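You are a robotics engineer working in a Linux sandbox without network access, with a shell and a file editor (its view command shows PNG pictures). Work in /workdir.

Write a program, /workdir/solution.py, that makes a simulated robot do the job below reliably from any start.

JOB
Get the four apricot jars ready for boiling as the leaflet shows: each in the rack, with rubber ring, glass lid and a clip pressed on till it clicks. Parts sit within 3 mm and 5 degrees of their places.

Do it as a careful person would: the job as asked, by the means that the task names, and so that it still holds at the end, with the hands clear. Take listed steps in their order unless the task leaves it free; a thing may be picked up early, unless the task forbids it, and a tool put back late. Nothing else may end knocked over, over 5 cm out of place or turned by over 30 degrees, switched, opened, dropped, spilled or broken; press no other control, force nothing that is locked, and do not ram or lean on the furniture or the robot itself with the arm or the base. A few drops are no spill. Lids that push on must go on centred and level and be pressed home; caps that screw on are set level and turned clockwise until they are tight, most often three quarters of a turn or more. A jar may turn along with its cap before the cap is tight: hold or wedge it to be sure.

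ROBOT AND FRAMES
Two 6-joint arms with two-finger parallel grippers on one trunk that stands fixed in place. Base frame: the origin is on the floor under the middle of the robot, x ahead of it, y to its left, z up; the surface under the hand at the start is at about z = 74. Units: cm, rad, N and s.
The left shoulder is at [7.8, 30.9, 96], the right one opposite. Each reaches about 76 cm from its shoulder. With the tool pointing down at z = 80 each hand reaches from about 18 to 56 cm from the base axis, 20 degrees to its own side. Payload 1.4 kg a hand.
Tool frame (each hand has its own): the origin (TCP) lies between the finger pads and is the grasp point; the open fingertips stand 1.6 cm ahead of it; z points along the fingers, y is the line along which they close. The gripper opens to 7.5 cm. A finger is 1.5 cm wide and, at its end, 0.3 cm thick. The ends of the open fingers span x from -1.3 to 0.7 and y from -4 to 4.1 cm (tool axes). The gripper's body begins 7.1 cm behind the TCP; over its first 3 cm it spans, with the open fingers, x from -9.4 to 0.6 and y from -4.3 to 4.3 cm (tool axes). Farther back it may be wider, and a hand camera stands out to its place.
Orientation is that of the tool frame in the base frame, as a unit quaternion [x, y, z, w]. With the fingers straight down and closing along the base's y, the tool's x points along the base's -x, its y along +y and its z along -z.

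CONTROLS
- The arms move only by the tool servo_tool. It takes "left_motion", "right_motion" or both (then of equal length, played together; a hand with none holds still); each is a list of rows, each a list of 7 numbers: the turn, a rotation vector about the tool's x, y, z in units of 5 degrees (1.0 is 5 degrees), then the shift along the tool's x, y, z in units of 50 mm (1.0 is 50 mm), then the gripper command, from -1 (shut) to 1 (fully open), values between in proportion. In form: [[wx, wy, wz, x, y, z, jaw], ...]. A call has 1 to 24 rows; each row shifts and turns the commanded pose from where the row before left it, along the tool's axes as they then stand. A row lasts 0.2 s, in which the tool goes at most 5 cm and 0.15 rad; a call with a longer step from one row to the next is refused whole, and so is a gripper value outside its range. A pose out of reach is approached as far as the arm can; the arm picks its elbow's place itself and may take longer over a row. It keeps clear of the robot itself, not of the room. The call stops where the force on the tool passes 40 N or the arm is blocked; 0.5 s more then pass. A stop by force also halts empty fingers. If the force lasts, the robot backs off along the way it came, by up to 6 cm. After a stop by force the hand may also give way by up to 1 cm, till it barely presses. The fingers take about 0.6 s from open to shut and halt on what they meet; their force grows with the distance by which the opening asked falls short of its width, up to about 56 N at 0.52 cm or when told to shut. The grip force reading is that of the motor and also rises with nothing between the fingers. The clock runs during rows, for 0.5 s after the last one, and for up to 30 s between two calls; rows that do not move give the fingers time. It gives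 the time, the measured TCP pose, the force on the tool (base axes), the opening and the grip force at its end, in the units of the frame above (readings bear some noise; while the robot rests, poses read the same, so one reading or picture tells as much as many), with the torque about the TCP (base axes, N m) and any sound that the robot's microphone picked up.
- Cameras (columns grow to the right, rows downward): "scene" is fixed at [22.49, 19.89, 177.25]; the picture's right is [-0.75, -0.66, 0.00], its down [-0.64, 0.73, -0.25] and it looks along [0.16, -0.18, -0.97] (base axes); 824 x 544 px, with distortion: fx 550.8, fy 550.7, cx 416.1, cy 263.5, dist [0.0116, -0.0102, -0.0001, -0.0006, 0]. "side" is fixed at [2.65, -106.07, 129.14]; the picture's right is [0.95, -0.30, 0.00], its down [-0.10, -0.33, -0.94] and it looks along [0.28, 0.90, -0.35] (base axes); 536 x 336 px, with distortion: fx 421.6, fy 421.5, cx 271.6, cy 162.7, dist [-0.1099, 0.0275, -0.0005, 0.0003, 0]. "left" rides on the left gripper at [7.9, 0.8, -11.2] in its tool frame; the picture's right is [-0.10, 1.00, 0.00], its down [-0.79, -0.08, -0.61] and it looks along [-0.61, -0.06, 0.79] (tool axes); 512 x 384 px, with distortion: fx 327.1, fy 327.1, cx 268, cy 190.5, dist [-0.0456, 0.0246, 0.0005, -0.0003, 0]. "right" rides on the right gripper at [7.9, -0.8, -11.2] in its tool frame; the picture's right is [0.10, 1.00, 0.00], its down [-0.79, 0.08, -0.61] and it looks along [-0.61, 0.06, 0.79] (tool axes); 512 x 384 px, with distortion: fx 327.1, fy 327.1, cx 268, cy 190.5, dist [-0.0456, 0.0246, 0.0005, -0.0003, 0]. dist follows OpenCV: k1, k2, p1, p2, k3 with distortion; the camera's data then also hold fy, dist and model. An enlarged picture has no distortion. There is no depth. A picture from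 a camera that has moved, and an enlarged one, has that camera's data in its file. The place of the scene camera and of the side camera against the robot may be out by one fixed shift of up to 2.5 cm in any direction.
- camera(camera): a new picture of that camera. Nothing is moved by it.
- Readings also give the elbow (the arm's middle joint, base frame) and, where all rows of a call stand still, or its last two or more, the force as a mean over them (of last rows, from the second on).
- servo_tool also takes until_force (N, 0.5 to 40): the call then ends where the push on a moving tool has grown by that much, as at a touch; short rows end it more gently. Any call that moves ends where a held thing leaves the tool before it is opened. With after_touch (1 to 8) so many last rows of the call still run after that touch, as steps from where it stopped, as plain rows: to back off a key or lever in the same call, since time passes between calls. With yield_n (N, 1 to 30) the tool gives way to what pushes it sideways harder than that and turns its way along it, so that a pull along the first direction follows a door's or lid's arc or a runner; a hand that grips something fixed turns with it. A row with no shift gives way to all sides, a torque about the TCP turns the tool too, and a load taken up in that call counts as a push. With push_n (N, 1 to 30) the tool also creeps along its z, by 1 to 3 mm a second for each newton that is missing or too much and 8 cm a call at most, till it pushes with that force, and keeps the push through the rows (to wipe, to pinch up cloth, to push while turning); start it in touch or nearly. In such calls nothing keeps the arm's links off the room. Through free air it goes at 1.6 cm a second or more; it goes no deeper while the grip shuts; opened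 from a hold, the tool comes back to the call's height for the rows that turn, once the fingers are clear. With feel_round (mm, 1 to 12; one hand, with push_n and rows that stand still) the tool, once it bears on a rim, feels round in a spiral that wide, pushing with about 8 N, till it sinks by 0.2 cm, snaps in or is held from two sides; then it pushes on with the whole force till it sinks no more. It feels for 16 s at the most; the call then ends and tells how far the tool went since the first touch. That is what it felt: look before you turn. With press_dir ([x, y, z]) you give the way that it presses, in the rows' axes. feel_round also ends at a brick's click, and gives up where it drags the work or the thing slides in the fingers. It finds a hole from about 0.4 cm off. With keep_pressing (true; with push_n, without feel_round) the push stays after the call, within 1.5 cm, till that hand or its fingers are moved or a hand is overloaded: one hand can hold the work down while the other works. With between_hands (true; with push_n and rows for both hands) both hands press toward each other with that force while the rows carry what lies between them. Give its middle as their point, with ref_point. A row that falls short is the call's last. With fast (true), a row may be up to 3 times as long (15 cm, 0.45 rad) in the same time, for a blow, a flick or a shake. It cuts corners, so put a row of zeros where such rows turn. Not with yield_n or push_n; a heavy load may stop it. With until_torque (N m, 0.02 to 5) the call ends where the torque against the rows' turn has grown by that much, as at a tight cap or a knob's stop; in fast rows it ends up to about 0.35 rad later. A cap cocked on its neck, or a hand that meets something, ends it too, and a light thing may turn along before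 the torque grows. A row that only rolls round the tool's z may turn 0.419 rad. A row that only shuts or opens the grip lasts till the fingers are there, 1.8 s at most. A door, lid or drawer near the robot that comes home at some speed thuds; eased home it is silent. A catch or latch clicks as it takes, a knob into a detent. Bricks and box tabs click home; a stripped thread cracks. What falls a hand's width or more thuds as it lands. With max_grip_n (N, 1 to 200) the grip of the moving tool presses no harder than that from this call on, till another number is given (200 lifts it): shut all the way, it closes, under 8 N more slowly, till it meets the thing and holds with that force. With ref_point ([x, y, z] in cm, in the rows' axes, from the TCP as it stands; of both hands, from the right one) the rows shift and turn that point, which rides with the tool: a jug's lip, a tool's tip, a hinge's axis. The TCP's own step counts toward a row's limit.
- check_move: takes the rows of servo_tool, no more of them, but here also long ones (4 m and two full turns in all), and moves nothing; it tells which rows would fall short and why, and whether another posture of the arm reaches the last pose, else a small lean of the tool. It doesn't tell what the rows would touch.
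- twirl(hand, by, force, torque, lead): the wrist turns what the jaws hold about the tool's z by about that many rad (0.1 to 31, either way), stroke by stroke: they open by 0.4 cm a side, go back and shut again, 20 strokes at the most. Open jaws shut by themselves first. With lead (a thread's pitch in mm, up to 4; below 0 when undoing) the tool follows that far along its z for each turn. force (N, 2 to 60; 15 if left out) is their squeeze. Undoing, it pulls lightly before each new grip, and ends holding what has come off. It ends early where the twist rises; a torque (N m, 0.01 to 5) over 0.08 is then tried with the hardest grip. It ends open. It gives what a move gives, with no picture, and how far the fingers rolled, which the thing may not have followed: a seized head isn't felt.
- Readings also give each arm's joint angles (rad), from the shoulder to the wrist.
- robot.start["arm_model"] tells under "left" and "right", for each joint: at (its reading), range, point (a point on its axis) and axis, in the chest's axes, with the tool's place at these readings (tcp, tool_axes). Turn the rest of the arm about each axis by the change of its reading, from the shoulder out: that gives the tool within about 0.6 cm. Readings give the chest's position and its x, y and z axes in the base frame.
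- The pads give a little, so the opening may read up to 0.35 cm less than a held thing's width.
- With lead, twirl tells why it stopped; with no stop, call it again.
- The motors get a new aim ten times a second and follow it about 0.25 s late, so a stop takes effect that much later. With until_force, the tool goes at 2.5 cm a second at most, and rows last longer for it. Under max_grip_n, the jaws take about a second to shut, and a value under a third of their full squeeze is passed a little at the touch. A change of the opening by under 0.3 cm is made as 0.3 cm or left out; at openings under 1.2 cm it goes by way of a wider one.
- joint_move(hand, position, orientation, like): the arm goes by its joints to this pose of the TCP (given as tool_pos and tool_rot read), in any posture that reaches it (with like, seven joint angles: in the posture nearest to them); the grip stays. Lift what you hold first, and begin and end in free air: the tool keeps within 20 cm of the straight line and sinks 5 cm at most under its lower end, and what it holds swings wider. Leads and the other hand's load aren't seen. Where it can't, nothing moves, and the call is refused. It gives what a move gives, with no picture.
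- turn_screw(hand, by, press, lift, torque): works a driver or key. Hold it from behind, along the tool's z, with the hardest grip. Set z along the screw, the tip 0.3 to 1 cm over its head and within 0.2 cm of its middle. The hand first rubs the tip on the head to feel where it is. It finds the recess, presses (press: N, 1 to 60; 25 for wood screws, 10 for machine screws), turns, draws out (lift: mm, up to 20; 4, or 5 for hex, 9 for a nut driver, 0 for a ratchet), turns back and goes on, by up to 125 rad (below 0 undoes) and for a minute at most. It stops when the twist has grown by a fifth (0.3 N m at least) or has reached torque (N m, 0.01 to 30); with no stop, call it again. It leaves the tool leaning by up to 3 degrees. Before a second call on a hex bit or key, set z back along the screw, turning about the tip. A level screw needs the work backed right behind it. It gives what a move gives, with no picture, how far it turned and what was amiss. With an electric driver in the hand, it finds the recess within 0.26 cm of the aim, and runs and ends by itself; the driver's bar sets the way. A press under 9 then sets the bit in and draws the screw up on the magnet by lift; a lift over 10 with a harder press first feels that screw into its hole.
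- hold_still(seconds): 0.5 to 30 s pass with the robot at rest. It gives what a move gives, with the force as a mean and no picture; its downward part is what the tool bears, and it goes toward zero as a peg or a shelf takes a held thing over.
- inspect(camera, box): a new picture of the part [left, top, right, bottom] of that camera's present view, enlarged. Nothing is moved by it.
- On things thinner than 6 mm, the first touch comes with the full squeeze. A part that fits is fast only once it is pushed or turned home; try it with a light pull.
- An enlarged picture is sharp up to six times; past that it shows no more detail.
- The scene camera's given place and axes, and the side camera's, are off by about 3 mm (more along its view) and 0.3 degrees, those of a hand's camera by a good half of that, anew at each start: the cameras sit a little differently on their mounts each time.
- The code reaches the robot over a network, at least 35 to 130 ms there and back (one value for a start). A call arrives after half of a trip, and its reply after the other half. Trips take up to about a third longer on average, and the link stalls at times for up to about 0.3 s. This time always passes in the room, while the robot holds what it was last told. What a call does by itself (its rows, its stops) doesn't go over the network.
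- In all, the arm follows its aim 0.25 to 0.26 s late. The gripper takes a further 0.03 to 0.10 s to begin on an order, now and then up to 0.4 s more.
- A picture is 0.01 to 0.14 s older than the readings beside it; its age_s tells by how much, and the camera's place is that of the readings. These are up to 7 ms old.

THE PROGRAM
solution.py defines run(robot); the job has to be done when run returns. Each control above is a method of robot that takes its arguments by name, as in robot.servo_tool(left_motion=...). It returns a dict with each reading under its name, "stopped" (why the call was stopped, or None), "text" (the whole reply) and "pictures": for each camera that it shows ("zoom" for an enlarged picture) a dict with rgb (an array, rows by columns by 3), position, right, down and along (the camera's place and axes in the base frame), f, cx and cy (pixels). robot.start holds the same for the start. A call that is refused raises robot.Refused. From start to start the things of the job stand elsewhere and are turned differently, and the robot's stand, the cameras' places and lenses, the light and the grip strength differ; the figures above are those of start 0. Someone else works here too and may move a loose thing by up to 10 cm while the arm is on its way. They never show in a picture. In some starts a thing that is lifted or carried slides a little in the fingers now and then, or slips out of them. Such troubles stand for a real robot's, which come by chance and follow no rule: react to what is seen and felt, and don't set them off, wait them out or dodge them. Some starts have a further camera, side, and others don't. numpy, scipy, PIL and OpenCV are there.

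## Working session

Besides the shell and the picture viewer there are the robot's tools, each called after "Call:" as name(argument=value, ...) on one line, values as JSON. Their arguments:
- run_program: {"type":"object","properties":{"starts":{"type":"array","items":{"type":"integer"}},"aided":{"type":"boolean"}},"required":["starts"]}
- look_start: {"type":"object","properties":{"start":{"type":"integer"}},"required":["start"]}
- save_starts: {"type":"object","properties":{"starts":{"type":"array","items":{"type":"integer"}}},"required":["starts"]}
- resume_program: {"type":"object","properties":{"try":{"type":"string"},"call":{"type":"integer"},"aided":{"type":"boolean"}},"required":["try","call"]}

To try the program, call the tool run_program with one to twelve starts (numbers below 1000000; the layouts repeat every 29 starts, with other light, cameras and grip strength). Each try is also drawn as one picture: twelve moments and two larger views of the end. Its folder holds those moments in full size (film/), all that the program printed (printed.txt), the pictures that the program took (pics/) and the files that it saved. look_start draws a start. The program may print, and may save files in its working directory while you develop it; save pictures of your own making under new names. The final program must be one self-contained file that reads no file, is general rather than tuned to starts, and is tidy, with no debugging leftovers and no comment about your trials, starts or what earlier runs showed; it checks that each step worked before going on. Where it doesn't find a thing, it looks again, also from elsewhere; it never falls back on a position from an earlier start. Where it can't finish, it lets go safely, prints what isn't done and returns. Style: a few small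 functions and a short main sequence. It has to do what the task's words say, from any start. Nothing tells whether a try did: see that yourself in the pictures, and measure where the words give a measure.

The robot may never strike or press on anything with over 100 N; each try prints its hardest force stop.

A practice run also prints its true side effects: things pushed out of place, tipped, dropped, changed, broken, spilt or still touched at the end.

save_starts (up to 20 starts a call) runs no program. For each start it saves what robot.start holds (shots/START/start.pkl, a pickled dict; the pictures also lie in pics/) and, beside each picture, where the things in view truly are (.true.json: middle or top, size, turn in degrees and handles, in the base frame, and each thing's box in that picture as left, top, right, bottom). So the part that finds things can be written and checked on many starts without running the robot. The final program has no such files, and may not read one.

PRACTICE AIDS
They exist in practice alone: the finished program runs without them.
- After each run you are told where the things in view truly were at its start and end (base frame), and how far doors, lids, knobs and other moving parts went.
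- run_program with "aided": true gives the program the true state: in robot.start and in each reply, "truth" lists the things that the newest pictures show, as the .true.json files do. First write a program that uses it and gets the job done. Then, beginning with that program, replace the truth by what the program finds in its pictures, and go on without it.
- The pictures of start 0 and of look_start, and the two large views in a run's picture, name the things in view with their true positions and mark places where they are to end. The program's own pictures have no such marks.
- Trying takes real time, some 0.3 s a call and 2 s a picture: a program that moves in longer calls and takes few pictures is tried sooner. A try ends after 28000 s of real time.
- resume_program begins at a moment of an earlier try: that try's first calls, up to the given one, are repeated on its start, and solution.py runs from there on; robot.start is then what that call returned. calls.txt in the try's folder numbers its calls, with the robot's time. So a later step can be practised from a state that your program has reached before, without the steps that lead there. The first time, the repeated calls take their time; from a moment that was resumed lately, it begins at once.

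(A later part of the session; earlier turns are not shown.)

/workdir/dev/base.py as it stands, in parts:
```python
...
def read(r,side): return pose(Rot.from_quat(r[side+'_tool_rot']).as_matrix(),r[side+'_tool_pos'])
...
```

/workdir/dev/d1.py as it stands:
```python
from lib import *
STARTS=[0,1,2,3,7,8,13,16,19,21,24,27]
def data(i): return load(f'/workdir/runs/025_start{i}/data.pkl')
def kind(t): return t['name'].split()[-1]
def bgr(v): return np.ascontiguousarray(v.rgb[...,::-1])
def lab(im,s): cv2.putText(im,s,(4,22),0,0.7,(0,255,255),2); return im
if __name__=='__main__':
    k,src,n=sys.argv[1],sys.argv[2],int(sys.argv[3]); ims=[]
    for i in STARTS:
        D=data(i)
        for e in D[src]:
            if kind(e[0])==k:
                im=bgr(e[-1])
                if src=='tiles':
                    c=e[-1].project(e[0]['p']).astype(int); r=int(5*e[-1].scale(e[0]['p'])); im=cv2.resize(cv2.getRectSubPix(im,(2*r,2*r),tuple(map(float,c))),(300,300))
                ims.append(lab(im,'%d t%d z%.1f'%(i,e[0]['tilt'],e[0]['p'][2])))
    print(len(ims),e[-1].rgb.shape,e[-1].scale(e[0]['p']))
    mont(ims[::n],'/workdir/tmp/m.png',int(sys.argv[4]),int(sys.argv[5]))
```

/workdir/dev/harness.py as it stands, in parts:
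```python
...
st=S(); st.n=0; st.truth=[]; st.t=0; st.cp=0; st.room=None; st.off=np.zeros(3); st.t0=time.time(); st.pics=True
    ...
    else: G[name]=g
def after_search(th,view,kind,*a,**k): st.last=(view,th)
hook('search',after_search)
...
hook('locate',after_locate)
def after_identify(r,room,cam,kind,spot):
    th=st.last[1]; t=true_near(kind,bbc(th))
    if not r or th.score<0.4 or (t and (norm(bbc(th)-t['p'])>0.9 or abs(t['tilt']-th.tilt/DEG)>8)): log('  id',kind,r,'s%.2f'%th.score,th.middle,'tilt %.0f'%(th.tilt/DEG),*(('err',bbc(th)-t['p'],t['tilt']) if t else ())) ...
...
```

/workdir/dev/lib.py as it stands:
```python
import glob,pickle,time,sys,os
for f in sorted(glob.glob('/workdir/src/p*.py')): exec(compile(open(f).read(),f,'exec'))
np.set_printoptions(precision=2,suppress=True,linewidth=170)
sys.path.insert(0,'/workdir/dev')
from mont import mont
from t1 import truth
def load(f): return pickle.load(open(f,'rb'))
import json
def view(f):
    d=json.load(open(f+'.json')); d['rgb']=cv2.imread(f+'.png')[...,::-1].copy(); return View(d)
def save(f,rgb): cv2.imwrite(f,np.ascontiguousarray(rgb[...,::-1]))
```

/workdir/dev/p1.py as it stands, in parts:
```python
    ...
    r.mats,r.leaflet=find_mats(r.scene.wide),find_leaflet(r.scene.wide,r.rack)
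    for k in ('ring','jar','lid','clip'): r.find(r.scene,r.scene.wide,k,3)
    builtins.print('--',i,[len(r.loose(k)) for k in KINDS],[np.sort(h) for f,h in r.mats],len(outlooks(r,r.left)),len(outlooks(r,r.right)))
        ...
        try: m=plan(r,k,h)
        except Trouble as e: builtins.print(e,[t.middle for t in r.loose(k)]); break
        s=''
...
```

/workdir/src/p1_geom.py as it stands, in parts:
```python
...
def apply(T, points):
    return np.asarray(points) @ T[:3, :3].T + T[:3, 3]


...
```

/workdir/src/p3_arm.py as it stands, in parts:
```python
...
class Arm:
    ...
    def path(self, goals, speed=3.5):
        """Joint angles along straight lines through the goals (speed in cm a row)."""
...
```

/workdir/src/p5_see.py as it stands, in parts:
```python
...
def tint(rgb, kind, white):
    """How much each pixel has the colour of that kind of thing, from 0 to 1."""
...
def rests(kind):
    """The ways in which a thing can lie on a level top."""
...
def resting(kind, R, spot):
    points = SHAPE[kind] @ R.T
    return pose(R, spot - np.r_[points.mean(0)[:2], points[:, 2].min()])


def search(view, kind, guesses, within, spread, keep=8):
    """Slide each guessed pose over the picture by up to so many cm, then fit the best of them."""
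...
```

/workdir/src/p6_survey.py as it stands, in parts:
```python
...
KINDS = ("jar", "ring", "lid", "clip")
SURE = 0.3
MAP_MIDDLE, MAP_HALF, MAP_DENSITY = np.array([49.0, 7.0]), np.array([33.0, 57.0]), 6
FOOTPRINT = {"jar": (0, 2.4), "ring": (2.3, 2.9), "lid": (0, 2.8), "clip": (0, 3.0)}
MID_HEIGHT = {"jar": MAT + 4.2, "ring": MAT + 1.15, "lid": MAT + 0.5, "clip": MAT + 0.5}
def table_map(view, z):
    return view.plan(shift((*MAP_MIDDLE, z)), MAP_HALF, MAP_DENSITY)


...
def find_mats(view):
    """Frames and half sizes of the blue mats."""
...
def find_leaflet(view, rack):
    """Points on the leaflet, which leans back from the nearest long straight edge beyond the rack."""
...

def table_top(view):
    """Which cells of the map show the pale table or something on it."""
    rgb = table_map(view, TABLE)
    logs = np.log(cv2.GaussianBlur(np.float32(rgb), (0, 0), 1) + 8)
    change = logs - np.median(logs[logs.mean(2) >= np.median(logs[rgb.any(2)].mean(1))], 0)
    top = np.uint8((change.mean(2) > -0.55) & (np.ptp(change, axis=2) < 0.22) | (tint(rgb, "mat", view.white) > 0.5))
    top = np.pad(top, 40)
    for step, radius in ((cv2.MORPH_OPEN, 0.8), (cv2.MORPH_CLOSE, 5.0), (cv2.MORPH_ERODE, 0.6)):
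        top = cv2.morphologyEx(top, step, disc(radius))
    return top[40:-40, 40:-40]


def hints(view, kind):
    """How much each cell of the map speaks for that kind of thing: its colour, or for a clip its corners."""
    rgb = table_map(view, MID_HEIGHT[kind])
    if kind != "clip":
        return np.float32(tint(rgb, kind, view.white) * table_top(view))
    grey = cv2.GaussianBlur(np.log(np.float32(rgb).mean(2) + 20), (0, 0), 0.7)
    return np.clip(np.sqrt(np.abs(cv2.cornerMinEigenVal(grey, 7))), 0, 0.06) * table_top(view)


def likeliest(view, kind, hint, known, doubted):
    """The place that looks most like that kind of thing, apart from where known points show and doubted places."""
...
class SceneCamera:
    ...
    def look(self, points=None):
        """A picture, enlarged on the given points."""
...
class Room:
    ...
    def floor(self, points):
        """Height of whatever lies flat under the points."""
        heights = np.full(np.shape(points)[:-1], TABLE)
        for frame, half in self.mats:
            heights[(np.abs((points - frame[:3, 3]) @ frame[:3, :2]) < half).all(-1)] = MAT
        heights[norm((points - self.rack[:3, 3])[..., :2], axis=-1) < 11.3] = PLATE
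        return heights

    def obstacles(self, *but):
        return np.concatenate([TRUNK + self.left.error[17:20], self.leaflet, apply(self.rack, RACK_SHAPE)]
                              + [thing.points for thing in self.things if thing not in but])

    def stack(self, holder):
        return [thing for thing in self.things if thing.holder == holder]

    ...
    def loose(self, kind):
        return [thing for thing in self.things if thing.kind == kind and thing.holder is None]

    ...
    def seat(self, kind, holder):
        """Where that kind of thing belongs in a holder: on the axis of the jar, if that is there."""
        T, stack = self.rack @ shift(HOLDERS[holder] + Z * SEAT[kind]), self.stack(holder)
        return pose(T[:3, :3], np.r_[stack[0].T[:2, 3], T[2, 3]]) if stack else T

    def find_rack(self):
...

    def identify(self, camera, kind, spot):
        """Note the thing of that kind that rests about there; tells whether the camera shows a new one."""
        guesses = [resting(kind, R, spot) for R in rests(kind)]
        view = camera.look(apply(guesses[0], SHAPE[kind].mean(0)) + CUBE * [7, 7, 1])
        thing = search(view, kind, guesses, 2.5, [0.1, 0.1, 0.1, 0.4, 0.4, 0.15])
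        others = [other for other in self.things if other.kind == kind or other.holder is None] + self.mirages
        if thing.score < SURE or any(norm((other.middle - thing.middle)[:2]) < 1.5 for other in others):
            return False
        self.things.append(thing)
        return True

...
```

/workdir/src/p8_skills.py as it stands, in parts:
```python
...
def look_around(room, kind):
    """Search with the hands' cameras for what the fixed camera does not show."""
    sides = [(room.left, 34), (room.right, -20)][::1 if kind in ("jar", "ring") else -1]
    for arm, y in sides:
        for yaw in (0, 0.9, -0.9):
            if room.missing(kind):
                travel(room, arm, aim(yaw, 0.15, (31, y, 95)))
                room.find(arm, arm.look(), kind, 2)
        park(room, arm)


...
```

View /workdir/tmp/m_jar.png

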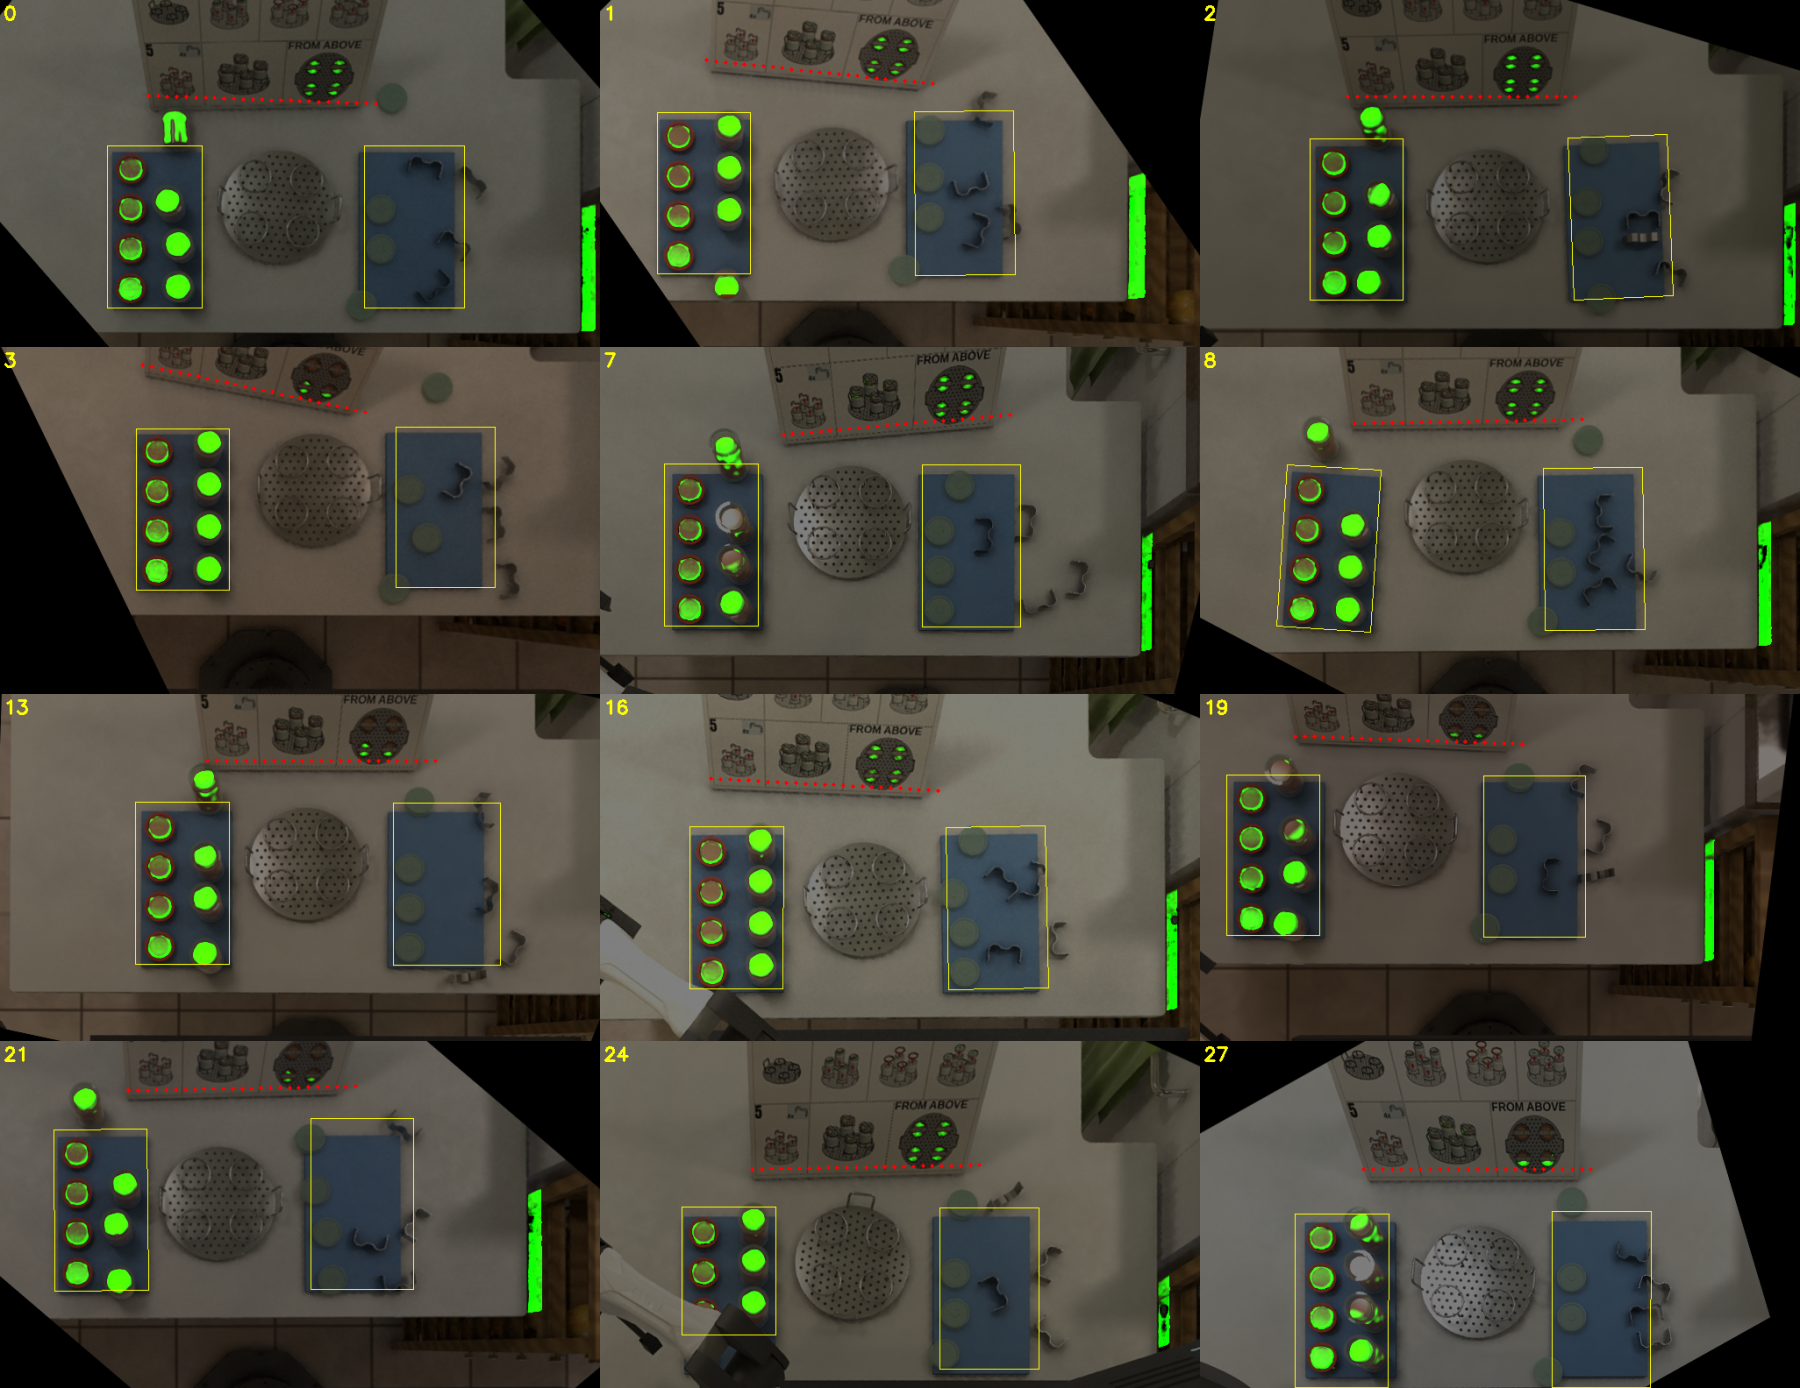

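View /workdir/tmp/m_clip.png

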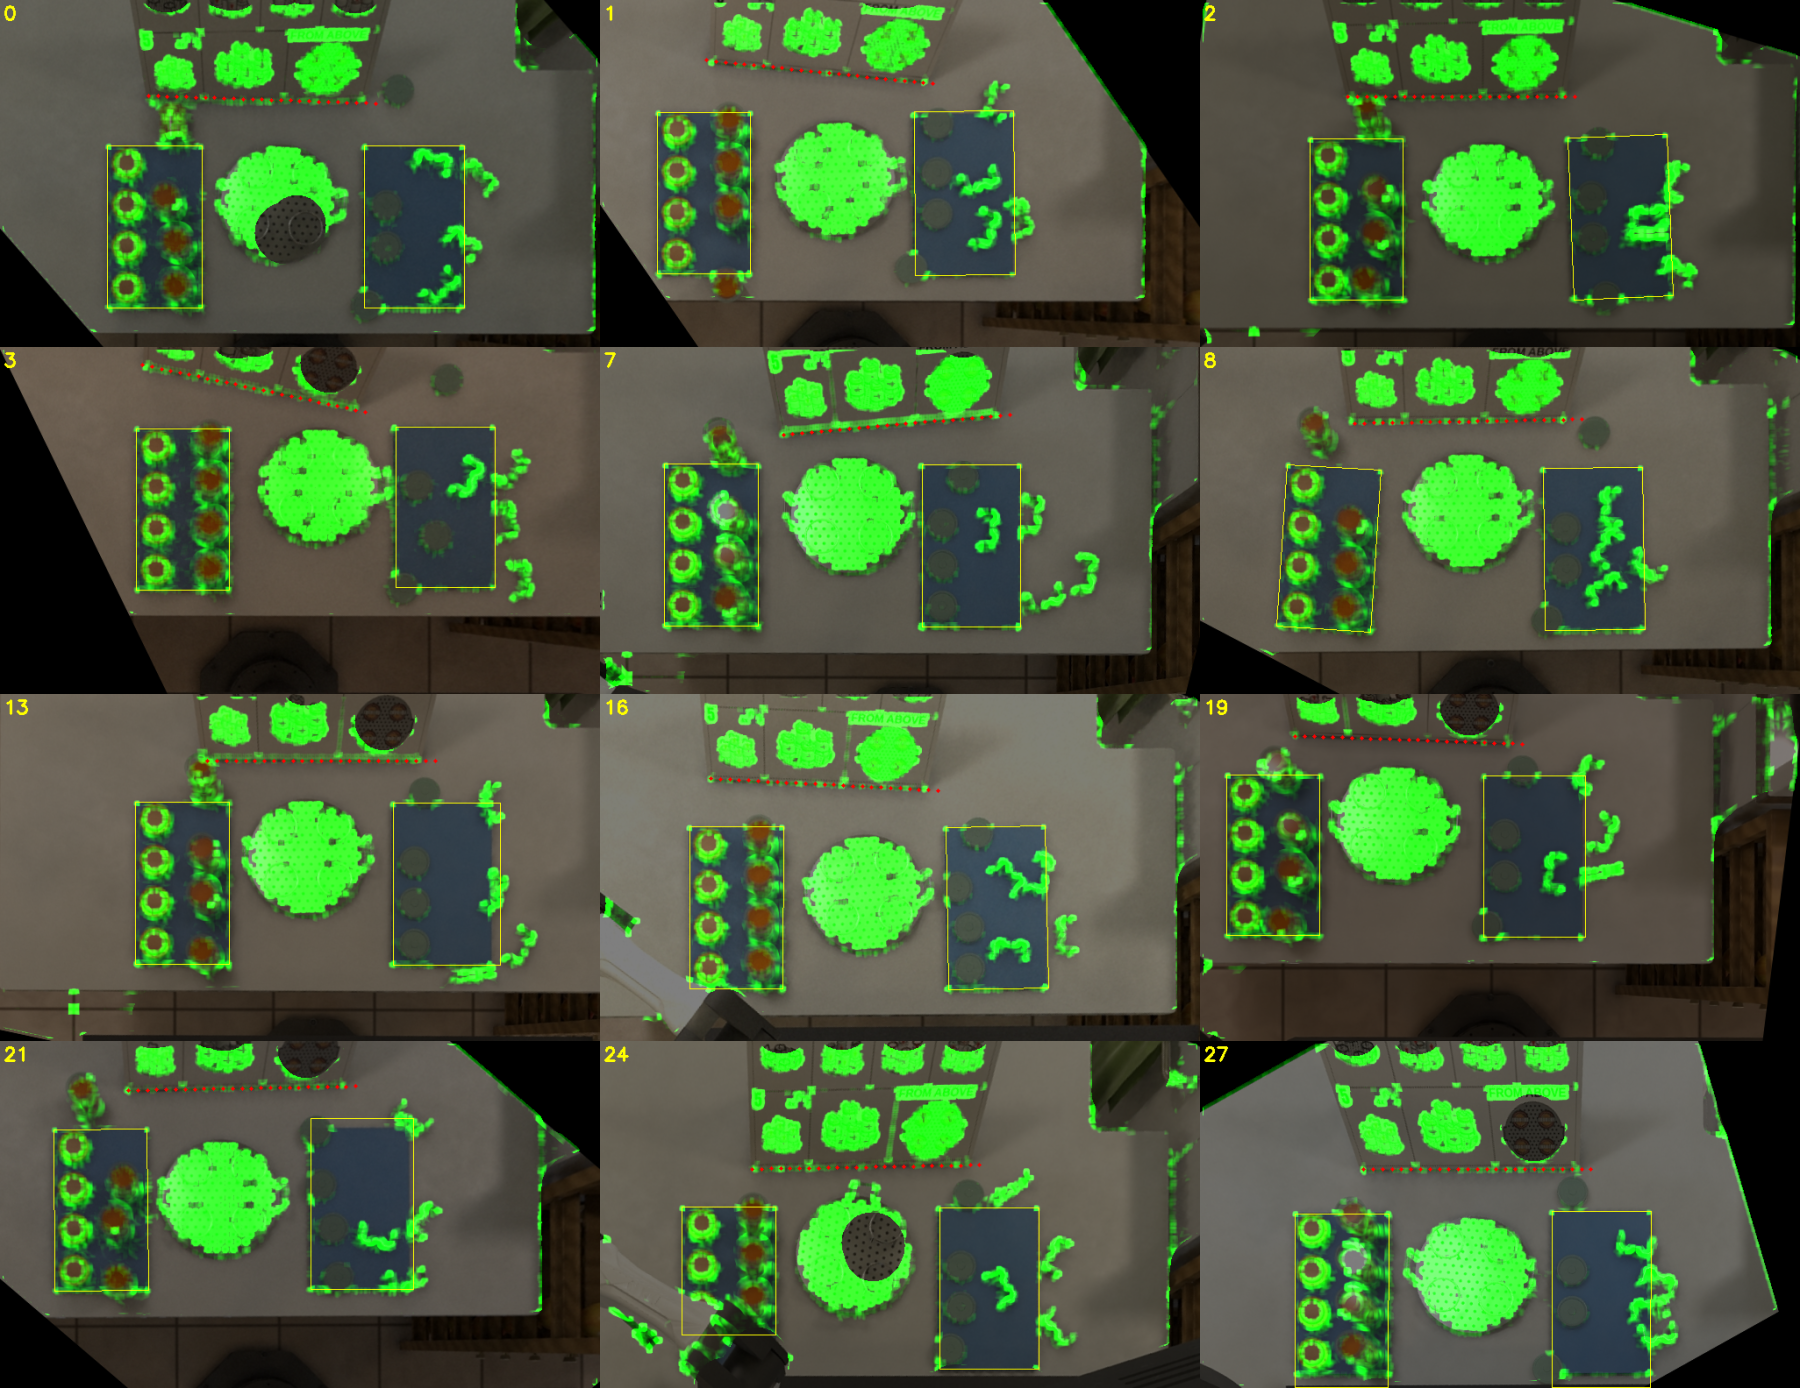

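```bash
cd /workdir && python - <<'E'
s=open('src/p6_survey.py').read()
s=s.replace('''def table_top(view):
    """Which cells of the map show the pale table or something on it."""
    rgb = table_map(view, TABLE)
    logs''','''def table_top(rgb, white):
    """Which cells of a map show the pale table or something on it."""
    logs''')
s=s.replace('''(tint(rgb, "mat", view.white) > 0.5))
    top = np.pad''','''(tint(rgb, "mat", white) > 0.5))
    top = np.pad''')
s=s.replace("* table_top(view)","* table_top(rgb, view.white)")
a=s.index("    def identify(self"); 
s=s[:a]+'''    def identify(self, camera, kinds, spot):
        """Note the thing of one of these kinds that rests about there; tells whether the camera shows a new one."""
        view = camera.look(spot + Z * 2.5 + CUBE * [6.5, 6.5, 2.5])
        thing = max((search(view, kind, [resting(kind, R, spot + Z * (kind == "ring")) for R in rests(kind)], 2.5, LOOSELY)
                     for kind in kinds), key=lambda thing: thing.score)
        others = [other for other in self.things if other.kind == thing.kind or other.holder is None] + self.mirages
        if thing.score < SURE or any(norm((other.middle - thing.middle)[:2]) < 1.5 for other in others):
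            return False
        self.things.append(thing)
        return True

    def find(self, camera, wide, kinds, tries):
        """Look closely at the likeliest places in a whole picture, till all things of these kinds are known."""
        hint, doubted = hints(wide, kinds[-1]), []
        hands = [apply(arm.T, HAND_SHAPE) for arm in (self.left, self.right)]
        plate = [apply(self.rack, np.c_[HOLES * 1.1, np.zeros(len(HOLES))])] * ("clip" in kinds)
        while any(map(self.missing, kinds)) and len(doubted) < tries:
            place = likeliest(wide, kinds[-1], hint, np.concatenate([self.obstacles()] + hands + plate), doubted)
            if not self.identify(camera, list(filter(self.missing, kinds)), np.r_[place[:2], self.floor(place)]):
                doubted.append(place)

    def survey(self):
        """Find the rack, the mats, the leaflet and the loose things anew. The arms have to be parked."""
        self.things = [thing for thing in self.things if thing.holder is not None]
        self.find_rack()
        self.mats, self.leaflet = find_mats(self.scene.wide), find_leaflet(self.scene.wide, self.rack)
        for holder in range(len(HOLDERS)):
            for kind in KINDS[len(self.stack(holder)):][:1] if self.stack(holder) else ():
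                self.identify(self.scene, [kind], self.seat(kind, holder)[:3, 3] + Z * (SHAPE[kind][:, 2].min() - (kind == "ring")))
        for kinds, tries in ((["ring"], 2), (["jar"], 2), (["lid"], 2), (KINDS, 6)):
            self.find(self.scene, self.scene.wide, kinds, tries)
'''
s=s.replace('SURE = 0.3\n','SURE = 0.3\nLOOSELY = [0.1, 0.1, 0.1, 0.4, 0.4, 0.15]\n')
open('src/p6_survey.py','w').write(s)
s=open('src/p8_skills.py').read()
s=s.replace("room.find(arm, arm.look(), kind, 2)","room.find(arm, arm.look(), [kind], 2)")
open('src/p8_skills.py','w').write(s)
s=open('dev/harness.py').read()
s=s.replace("""def after_identify(r,room,cam,kind,spot):
    th=st.last[1]; t""","""def after_identify(r,room,cam,kinds,spot):
    st.last=max(st.hist[-len(kinds):],key=lambda l:l[1].score); th=st.last[1]; kind=th.kind; t""")
s=s.replace("def after_search(th,view,kind,*a,**k): st.last=(view,th)","st.hist=[]\ndef after_search(th,view,kind,*a,**k): st.last=(view,th); st.hist=st.hist[-3:]+[st.last]")
open('dev/harness.py','w').write(s)
s=open('dev/p1.py').read()
s=s.replace("for k in ('ring','jar','lid','clip'): r.find(r.scene,r.scene.wide,k,3)","""f='/workdir/tmp/things%d.pkl'%i
    if os.path.exists(f): r.things=load(f)
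    else:
        for k in (['ring'],['jar'],['lid'],KINDS): r.find(r.scene,r.scene.wide,k,2)
        pickle.dump(r.things,open(f,'wb'))""")
s=s.replace("except Trouble as e: builtins.print(e,[t.middle for t in r.loose(k)]); break","except Trouble as e: builtins.print(e,[t.middle for t in r.loose(k)]); r.scene=None; r.left.robot=r.right.robot=None; pickle.dump(r,open('/workdir/tmp/fail%d.pkl'%i,'wb')); m=r.loose(k)[0]; m.T=r.seat(k,h); m.holder=h; continue")
open('dev/p1.py','w').write(s)
E
rm -f tmp/things*.pkl
(V=1 OMP_NUM_THREADS=1 python dev/p1.py 0 1 2 7 8 16 > tmp/a.txt 2>&1 &  V=1 OMP_NUM_THREADS=1 python dev/p1.py 3 13 19 21 24 27 > tmp/b.txt 2>&1; wait); cat tmp/a.txt tmp/b.txt | grep -v -E "^(jar|ring|lid) . left.* r(9|8)\.. to"
```

```text
  id lid True s0.38 [42.69 -9.37 75.39] tilt 3
  id lid True s0.37 [34.9  -9.37 75.38] tilt 4
  id clip True s0.35 [ 51.37 -18.04  76.25] tilt 69
-- 0 [4, 4, 4, 4] [array([ 8.92, 15.33]), array([ 9.5 , 15.33])] 124 93
jar 3 left [29. 20. 77.] yaw -114 lean 33 r4.6 to [39. 16. 75.] yaw 11 lean 60  0.1s
lid 3 right [ 65. -12.  75.] yaw 45 lean 42 r5.5 to [32. -1. 75.] yaw 60 lean 43  0.2s
clip 0 right [ 27. -20.  75.] yaw -227 lean 11 r3.2 HO [ 33. -14.  92.] yaw 15 lean 35 take 0.25 0.3s
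clip 2 right [ 36. -24.  75.] yaw 56 lean 16 r9.2 to [ 38. -19.  76.] yaw -56 lean 14  0.1s
clip 2 right [ 38. -19.  76.] yaw -236 lean 3 r3.8 HO [ 33. -14.  92.] yaw 15 lean 35 take 0.15 0.3s
clip 1 right [ 51. -18.  76.] yaw 78 lean 23 r9.2 to [ 38. -19.  76.] yaw -56 lean 14  0.1s
clip 1 right [ 38. -19.  76.] yaw -236 lean 3 r3.8 HO [ 33. -14.  92.] yaw 15 lean 35 take 0.05 0.3s
clip 3 right [ 49. -27.  75.] yaw 45 lean 20 r8.4 to [ 38. -19.  76.] yaw -266 lean 18  0.1s
clip 3 right [ 38. -19.  76.] yaw -86 lean 3 r4.2 HO [ 33. -14.  92.] yaw 15 lean 35 take 0.05 0.3s
  id clip False s0.28 [47.1  -8.28 75.9 ] tilt 99
  id clip False s0.28 [47.1  -8.28 75.9 ] tilt 99
-- 1 [4, 4, 4, 2] [array([ 8.83, 15.33]), array([ 9.49, 15.6 ])] 133 62
clip 0 right [ 41. -17.  75.] yaw 20 lean 12 r9.1 to [ 48. -10.  76.] yaw -50 lean 3  0.1s
clip 0 right [ 49. -10.  76.] yaw -230 lean 3 r3.8 HO [ 33. -14.  92.] yaw 15 lean 35 take 0.25 0.2s
clip 2 right [ 38. -10.  75.] yaw -19 lean 12 r9.3 to [ 38. -10.  76.] yaw -43 lean 14  0.1s
clip 2 right [ 38. -10.  76.] yaw -223 lean 3 r3.9 HO [ 33. -14.  92.] yaw 15 lean 35 take 0.15 0.2s
  id clip True s0.35 [ 41.41 -21.53  75.56] tilt 82
-- 2 [4, 4, 4, 4] [array([ 8.83, 15.33]), array([ 9.44, 15.39])] 115 96
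lid 3 left [ 55. -12.  75.] yaw -13 lean 47 r7.2 to [39. 14. 83.] yaw -29 lean 49  0.0s
clip 0 right [ 48. -26.  75.] yaw -17 lean 11 r4.2 HO [ 33. -14.  92.] yaw 15 lean 35 take 0.25 0.3s
clip 2 right [ 31. -27.  75.] yaw -110 lean 11 r4.1 HO [ 33. -14.  92.] yaw 15 lean 35 take 0.15 0.3s
clip 1 right [ 41. -22.  76.] yaw -85 lean 14 r4.0 HO [ 33. -14.  92.] yaw 15 lean 35 take 0.05 0.3s
clip 3 right [ 37. -21.  77.] yaw 2 lean 46 r7.3 to [ 38. -21.  76.] yaw -73 lean 34  0.2s
clip 3 right [ 38. -20.  76.] yaw 17 lean 14 r9.5 to [ 38. -21.  76.] yaw -58 lean 14  0.1s
clip 3 right [ 38. -20.  76.] yaw -238 lean 3 r3.9 HO [ 33. -14.  92.] yaw 15 lean 35 take 0.05 0.3s
  id lid True s0.40 [48.14 -1.13 75.35] tilt 2
  id clip False s0.20 [20.32 57.82 75.04] tilt 167
  id clip False s0.29 [ 49.69 -18.69  75.48] tilt 73
-- 7 [4, 4, 4, 0] [array([ 8.92, 15.33]), array([ 9.42, 15.42])] 124 55
  id lid True s0.36 [47.38 -5.44 75.38] tilt 3
  id lid True s0.37 [39.58 -5.56 75.38] tilt 4
  id clip False s0.29 [ 44.08 -13.12  75.51] tilt 95
  id clip True s0.33 [ 51.57 -13.66  75.86] tilt 109
  id clip True s0.38 [ 36.48 -12.71  75.49] tilt 88
  id clip True s0.39 [ 43.93 -12.87  75.54] tilt 88
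-- 8 [4, 4, 4, 4] [array([ 8.93, 15.38]), array([ 9.45, 15.41])] 115 69
lid 3 right [ 66. -11.  75.] yaw 14 lean 36 r7.1 to [36.  4. 75.] yaw 45 lean 37  0.3s
clip 0 right [ 52. -14.  76.] yaw -1 lean 28 r4.7 HO [ 33. -14.  92.] yaw 15 lean 35 take 0.43 0.4s
clip 2 right [ 44. -13.  76.] yaw -30 lean 13 r4.7 HO [ 33. -14.  92.] yaw 15 lean 35 take 0.34 0.3s
clip 1 right [ 36. -13.  75.] yaw -59 lean 12 r4.5 HO [ 33. -14.  92.] yaw 15 lean 35 take 0.15 0.3s
clip 3 right [ 40. -21.  75.] yaw 64 lean 32 r4.5 HO [ 33. -14.  92.] yaw 15 lean 35 take 0.05 0.2s
  id lid True s0.39 [44.95 -3.89 75.41] tilt 2
  id clip False s0.28 [ 47.74 -20.4   75.54] tilt 78
  id clip False s0.28 [ 47.48 -20.15  76.26] tilt 73
-- 16 [4, 4, 4, 0] [array([ 8.83, 15.33]), array([ 9.47, 15.43])] 112 83
  id lid True s0.35 [ 45.88 -18.74  75.41] tilt 2
  id lid True s0.34 [ 55.39 -15.25  75.36] tilt 2
  id clip True s0.37 [ 37.87 -35.83  74.56] tilt 91
  id clip True s0.37 [ 58.15 -33.54  75.13] tilt 109
-- 3 [4, 4, 4, 4] [array([ 8.83, 15.33]), array([ 9.5 , 15.33])] 89 98
lid 1 right [ 55. -15.  75.] yaw 1 lean 14 r9.2 to [38.  1. 75.] yaw 45 lean 14  0.5s
no lid can be taken [array([ 75.9 , -21.37,  74.6 ])]
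clip 0 right [ 57. -25.  75.] yaw -29 lean 12 r9.3 to [ 41. -22.  76.] yaw -62 lean 14  0.1s
clip 0 right [ 41. -22.  76.] yaw -242 lean 3 r3.9 HO [39. -6. 97.] yaw 34 lean 52 take 0.68 0.3s
clip 2 right [ 49. -33.  75.] yaw 10 lean 17 r8.9 to [ 41. -22.  76.] yaw -62 lean 3  0.1s
clip 2 right [ 41. -22.  76.] yaw -242 lean 3 r3.9 HO [ 39. -14.  97.] yaw 27 lean 39 take 0.52 0.3s
clip 1 right [ 38. -36.  75.] yaw 9 lean 15 r9.4 to [ 41. -22.  76.] yaw -62 lean 14  0.1s
clip 1 right [ 41. -22.  76.] yaw -242 lean 3 r3.9 HO [ 33. -14.  92.] yaw 15 lean 35 take 0.43 0.3s
clip 3 right [ 58. -34.  75.] yaw -42 lean 23 r9.3 to [ 41. -22.  76.] yaw -62 lean 14  0.1s
clip 3 right [ 41. -22.  76.] yaw -242 lean 3 r3.9 HO [ 33. -14.  92.] yaw 15 lean 35 take 0.15 0.3s
  id clip True s0.32 [ 61.39 -28.92  75.55] tilt 80
-- 13 [4, 4, 4, 4] [array([ 8.92, 15.33]), array([10.25, 15.42])] 95 99
lid 3 right [ 63. -17.  75.] yaw -1 lean 26 r8.7 to [36.  1. 75.] yaw 30 lean 37  0.3s
clip 0 right [ 61. -29.  76.] yaw -1 lean 21 r4.7 HO [ 39. -14.  97.] yaw 12 lean 39 take 0.52 0.3s
clip 2 right [ 44. -30.  76.] yaw -23 lean 19 r9.3 to [ 38. -22.  76.] yaw -61 lean 14  0.3s
clip 2 right [ 38. -22.  76.] yaw -241 lean 3 r4.0 HO [ 33. -14.  92.] yaw 15 lean 35 take 0.34 0.3s
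clip 1 right [ 34. -36.  74.] yaw -28 lean 12 r9.4 to [ 38. -22.  76.] yaw -61 lean 14  0.3s
clip 1 right [ 38. -22.  76.] yaw -241 lean 3 r4.0 HO [ 33. -14.  92.] yaw 15 lean 35 take 0.25 0.3s
no clip can be taken [array([ 28.53, -26.12,  74.73])]
  id clip False s0.28 [67.33 -9.44 75.16] tilt 98
  id clip False s0.28 [67.04 -9.23 75.95] tilt 98
-- 19 [4, 4, 4, 2] [array([ 8.83, 15.25]), array([ 9.67, 15.33])] 116 27
no lid can be taken [array([67.58,  2.5 , 74.62])]
clip 0 right [ 55. -14.  75.] yaw -22 lean 12 r9.3 to [41. -4. 76.] yaw -38 lean 14  0.3s
clip 0 right [41. -4. 76.] yaw -218 lean 3 r3.9 HO [ 33. -14.  92.] yaw 15 lean 35 take 0.43 0.2s
no clip can be taken [array([ 48.04, -12.31,  74.83])]
  id lid True s0.39 [54.49  3.02 75.36] tilt 2
  id lid True s0.38 [46.19  0.79 75.37] tilt 3
  id clip False s0.28 [ 48.46 -16.85  74.8 ] tilt 96
  id clip True s0.32 [ 48.03 -15.96  75.48] tilt 84
-- 21 [4, 4, 4, 4] [array([ 8.86, 15.32]), array([ 9.75, 16.17])] 122 47
lid 3 left [64.  4. 76.] yaw 1 lean 38 r7.7 to [47. 27. 83.] yaw 0 lean 49  0.0s
clip 0 right [ 48. -16.  75.] yaw -37 lean 6 r4.7 HO [ 33. -14.  92.] yaw 15 lean 35 take 0.34 0.3s
clip 2 right [44. -7. 75.] yaw 77 lean 16 r4.7 HO [39. -6. 92.] yaw 27 lean 39 take 0.25 0.2s
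clip 1 right [ 36. -13.  75.] yaw -260 lean 16 r4.6 HO [39. -6. 92.] yaw 27 lean 39 take 0.05 0.2s
clip 3 right [ 67. -14.  75.] yaw 55 lean 39 r2.7 HO [39. -6. 92.] yaw 27 lean 39 take 0.05 0.1s
  id ring False s0.24 [31.11 44.47 75.93] tilt 1
  id ring False s0.52 [38.66 44.39 76.61] tilt 5
  id jar False s0.21 [35.2  43.81 79.98] tilt 24
  id jar False s0.18 [34.36 44.12 77.73] tilt 84
  id clip True s0.37 [ 53.78 -14.11  75.05] tilt 179
  id clip False s0.29 [27.71 53.39 75.15] tilt 115
  id jar False s0.25 [ 77.05 -46.5   76.87] tilt 93
-- 24 [3, 2, 4, 3] [array([ 8.83, 12.17]), array([ 9.42, 15.42])] 107 87
  id clip True s0.32 [ 25.91 -23.56  75.06] tilt 104
-- 27 [4, 4, 4, 4] [array([ 8.83, 16.58]), array([ 9.33, 16.75])] 107 86
no lid can be taken [array([19.76, -2.19, 74.64])]
clip 0 right [ 43. -19.  75.] yaw 78 lean 12 r4.6 HO [ 33. -14.  92.] yaw 15 lean 35 take 0.05 0.3s
clip 2 right [ 32. -21.  75.] yaw -81 lean 1 r4.4 HO [ 33. -14.  92.] yaw 15 lean 35 take 0.05 0.3s
clip 1 right [ 26. -24.  75.] yaw -261 lean 15 r3.7 HO [ 33. -14.  92.] yaw 15 lean 35 take 0.05 0.3s
clip 3 right [ 37. -23.  75.] yaw -108 lean 9 r3.2 HO [ 33. -14.  92.] yaw 15 lean 35 take 0.05 0.3s
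```

```bash
cd /workdir && python - <<'E'
s=open('src/p6_survey.py').read()
s=s.replace("if thing.score < SURE or any(","if thing.score < LIKELY[thing.kind] or any(")
s=s.replace('SURE = 0.3\n','SURE = 0.3\nLIKELY = {"jar": 0.33, "ring": 0.3, "lid": 0.27, "clip": 0.23}\n')
s=s.replace('((["ring"], 2), (["jar"], 2), (["lid"], 2), (KINDS, 6))','((["ring"], 3), (["jar"], 3), (["lid"], 3), (KINDS, 6))')
open('src/p6_survey.py','w').write(s)
E
cat solution.py
```

```text
import os; os.environ['OMP_NUM_THREADS']='1'; os.environ['OPENBLAS_NUM_THREADS']='1'
import sys; sys.path.insert(0,'/workdir/dev')
import harness
def run(robot): harness.run(robot)
```

Call:
run_program(starts=[1,8], aided=true)

```text
start 1: the program crashed; ended at 26 s after 27 calls; force stops 0; side effects: none; picture: runs/027_start1/film.png
truly, at the start (base frame, cm): boiling rack middle [48.2, 18.2, 76.4], turned -88.0 degrees; apricot jar middle [28.0, 39.1, 78.7], turned 109.0 degrees; rubber ring middle [33.8, 48.5, 75.9], turned -90.0 degrees; glass lid middle [31.2, 4.0, 75.1], turned 92.0 degrees; apricot jar middle [41.6, 38.7, 79.0], turned -90.0 degrees; rubber ring middle [41.6, 48.5, 75.9], turned -90.0 degrees; glass lid middle [41.5, -0.6, 75.4], turned -90.0 degrees; apricot jar middle [49.4, 38.7, 79.0], turned -90.0 degrees; rubber ring middle [49.4, 48.5, 75.9], turned -90.0 degrees; glass lid middle [49.3, -0.6, 75.4], turned -90.0 degrees; apricot jar middle [57.2, 38.7, 79.0], turned -90.0 degrees; rubber ring middle [57.2, 48.5, 75.9], turned -90.0 degrees; glass lid middle [58.6, -0.8, 75.4], turned -84.0 degrees; spring clip middle [38.7, -9.9, 75.6], turned -18.0 degrees; spring clip middle [40.9, -16.5, 75.3], turned 19.0 degrees; spring clip middle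 [63.0, -12.0, 75.3], turned 167.0 degrees
truly, at the end (base frame, cm): boiling rack middle [48.2, 18.2, 76.4], turned -88.0 degrees; apricot jar middle [28.0, 39.1, 78.7], turned 109.0 degrees; rubber ring middle [33.8, 48.5, 75.9], turned -90.0 degrees; glass lid middle [31.2, 4.0, 75.1], turned 92.0 degrees; apricot jar middle [41.6, 38.7, 79.0], turned -90.0 degrees; rubber ring middle [41.6, 48.5, 75.9], turned -90.0 degrees; glass lid middle [41.5, -0.6, 75.4], turned -90.0 degrees; apricot jar middle [49.4, 38.7, 79.0], turned -90.0 degrees; rubber ring middle [49.4, 48.5, 75.9], turned -90.0 degrees; glass lid middle [49.3, -0.6, 75.4], turned -90.0 degrees; apricot jar middle [57.2, 38.7, 79.0], turned -90.0 degrees; rubber ring middle [57.2, 48.5, 75.9], turned -90.0 degrees; glass lid middle [58.6, -0.8, 75.4], turned -84.0 degrees; spring clip middle [38.7, -9.9, 75.6], turned -18.0 degrees; spring clip middle [40.9, -16.5, 75.3], turned 19.0 degrees; spring clip middle [63.0, -12.0, 75.3], turned 167.0 degrees
Traceback (most recent call last):
  File "solution.py", line 4, in run
    def run(robot): harness.run(robot)
                    ~~~~~~~~~~~^^^^^^^
  File "/workdir/dev/harness.py", line 88, in run
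    try: G['run'](robot)
         ~~~~~~~~^^^^^^^
  File "/workdir/src/p9_main.py", line 22, in run
    prepare(room)
    ~~~~~~~^^^^^^
  File "/workdir/src/p9_main.py", line 16, in prepare
    calibrate(room, room.left, 7)
    ~~~~~~~~~^^^^^^^^^^^^^^^^^^^^
  File "/workdir/src/p8_skills.py", line 50, in calibrate
    travel(room, arm, T)
    ~~~~~~^^^^^^^^^^^^^^
  File "/workdir/src/p7_plan.py", line 224, in travel
    raise Trouble("the %s hand was held up on its way" % arm.side)
lib.Trouble: the left hand was held up on its way

start 8: the program ran to its end; ended at 2026 s after 2052 calls; force stops 0; side effects: boil jar2 broken; spilled 114 ml or g; something was spilt; picture: runs/027_start8/film.png
truly, at the start (base frame, cm): boiling rack middle [51.8, 12.5, 76.4], turned -90.0 degrees; apricot jar middle [32.8, 34.9, 79.0], turned -94.0 degrees; rubber ring middle [33.5, 44.6, 75.9], turned -94.0 degrees; glass lid middle [30.8, -2.7, 75.3], turned -156.0 degrees; apricot jar middle [40.6, 34.3, 79.0], turned -94.0 degrees; rubber ring middle [41.3, 44.1, 75.9], turned -94.0 degrees; glass lid middle [40.4, -6.3, 75.4], turned -89.0 degrees; apricot jar middle [48.4, 33.8, 79.0], turned -94.0 degrees; rubber ring middle [49.1, 43.5, 75.9], turned -94.0 degrees; glass lid middle [48.2, -6.2, 75.4], turned -89.0 degrees; apricot jar middle [65.9, 40.2, 78.2], turned 178.0 degrees; rubber ring middle [56.9, 43.0, 75.9], turned -94.0 degrees; glass lid middle [66.6, -12.1, 74.6], turned 104.0 degrees; spring clip middle [36.8, -13.7, 75.6], turned 121.0 degrees; spring clip middle [40.8, -21.9, 75.5], turned -118.0 degrees; spring clip middle [44.4, -14.1, 75.6], turned 150.0 degrees
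truly, at the end (base frame, cm): boiling rack middle [51.8, 12.5, 76.4], turned -90.0 degrees; apricot jar middle [35.5, 19.6, 78.2], turned 21.0 degrees; rubber ring middle [33.5, 44.7, 75.9], turned -94.0 degrees; glass lid middle [30.8, -2.7, 75.3], turned -156.0 degrees; apricot jar middle [35.8, 8.8, 78.2], turned -150.0 degrees; rubber ring middle [41.3, 44.1, 75.9], turned -94.0 degrees; glass lid middle [40.4, -6.3, 75.4], turned -89.0 degrees; apricot jar middle [-674.8, 3296.3, -5996.0], turned -28.0 degrees; rubber ring middle [49.1, 43.5, 75.9], turned -94.0 degrees; glass lid middle [48.2, -6.2, 75.4], turned -89.0 degrees; apricot jar middle [65.9, 40.2, 78.2], turned 178.0 degrees; rubber ring middle [56.9, 43.0, 75.9], turned -94.0 degrees; glass lid middle [66.6, -12.1, 74.6], turned 104.0 degrees; spring clip middle [36.8, -13.7, 75.6], turned 121.0 degrees; spring clip middle [40.8, -21.9, 75.5], turned -118.0 degrees; spring clip middle [44.4, -14.1, 75.6], turned 150.0 degrees
a jar is not where it was seen
a jar is not where it was seen
a jar has slipped in the fingers
a jar is not where it was seen
a jar is not where it was seen
a jar is not where it was seen
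a jar is not where it was seen
the seat for a jar is not where it was
a jar is not where it was seen
a jar is not where it was seen
a jar has slipped in the fingers
a jar is not where it was seen
a jar is not where it was seen
a jar is not where it was seen
a jar is not where it was seen
a jar is not where it was seen
a jar is not where it was seen
a jar is not where it was seen
a jar is not where it was seen
a jar is not where it was seen
a jar is not where it was seen
a jar is not where it was seen
a jar is not where it was seen
a jar is not where it was seen
a jar is not where it was seen
the seat for a jar is not where it was
a jar is not where it was seen
a jar is not where it was seen
a jar is not where it was seen
a jar is not where it was seen
a jar is not where it was seen
a jar is not where it was seen
a jar is not where it was seen
a jar is not where it was seen
a jar is not where it was seen
a jar is not where it was seen
the seat for a jar is not where it was
a jar is not where it was seen
a jar is not where it was seen
a jar is not where it was seen
a jar is not where it was seen
a jar is not where it was seen
a jar is not where it was seen
a jar is not where it was seen
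a jar is not where it was seen
a jar is not where it was seen
the seat for a jar is not where it was
a jar is not where it was seen
a jar is not where it was seen
a jar is not where it was seen
a jar is not where it was seen
a jar is not where it was seen
a jar is not where it was seen
a jar is not where it was seen
a jar is not where it was seen
a jar is not where it was seen
a jar is not where it was seen
a jar is not where it was seen
a jar is not where it was seen
the seat for a jar is not where it was
not done: [('jar', np.int64(0)), ('jar', np.int64(2)), ('jar', np.int64(1)), ('jar', np.int64(3)), ('ring', np.int64(0)), ('ring', np.int64(2)), ('ring', np.int64(1)), ('ring', np.int64(3)), ('lid', np.int64(0)), ('lid', np.int64(2)), ('lid', np.int64(1)), ('lid', np.int64(3)), ('clip', np.int64(0)), ('clip', np.int64(2)), ('clip', np.int64(1)), ('clip', np.int64(3))]
```

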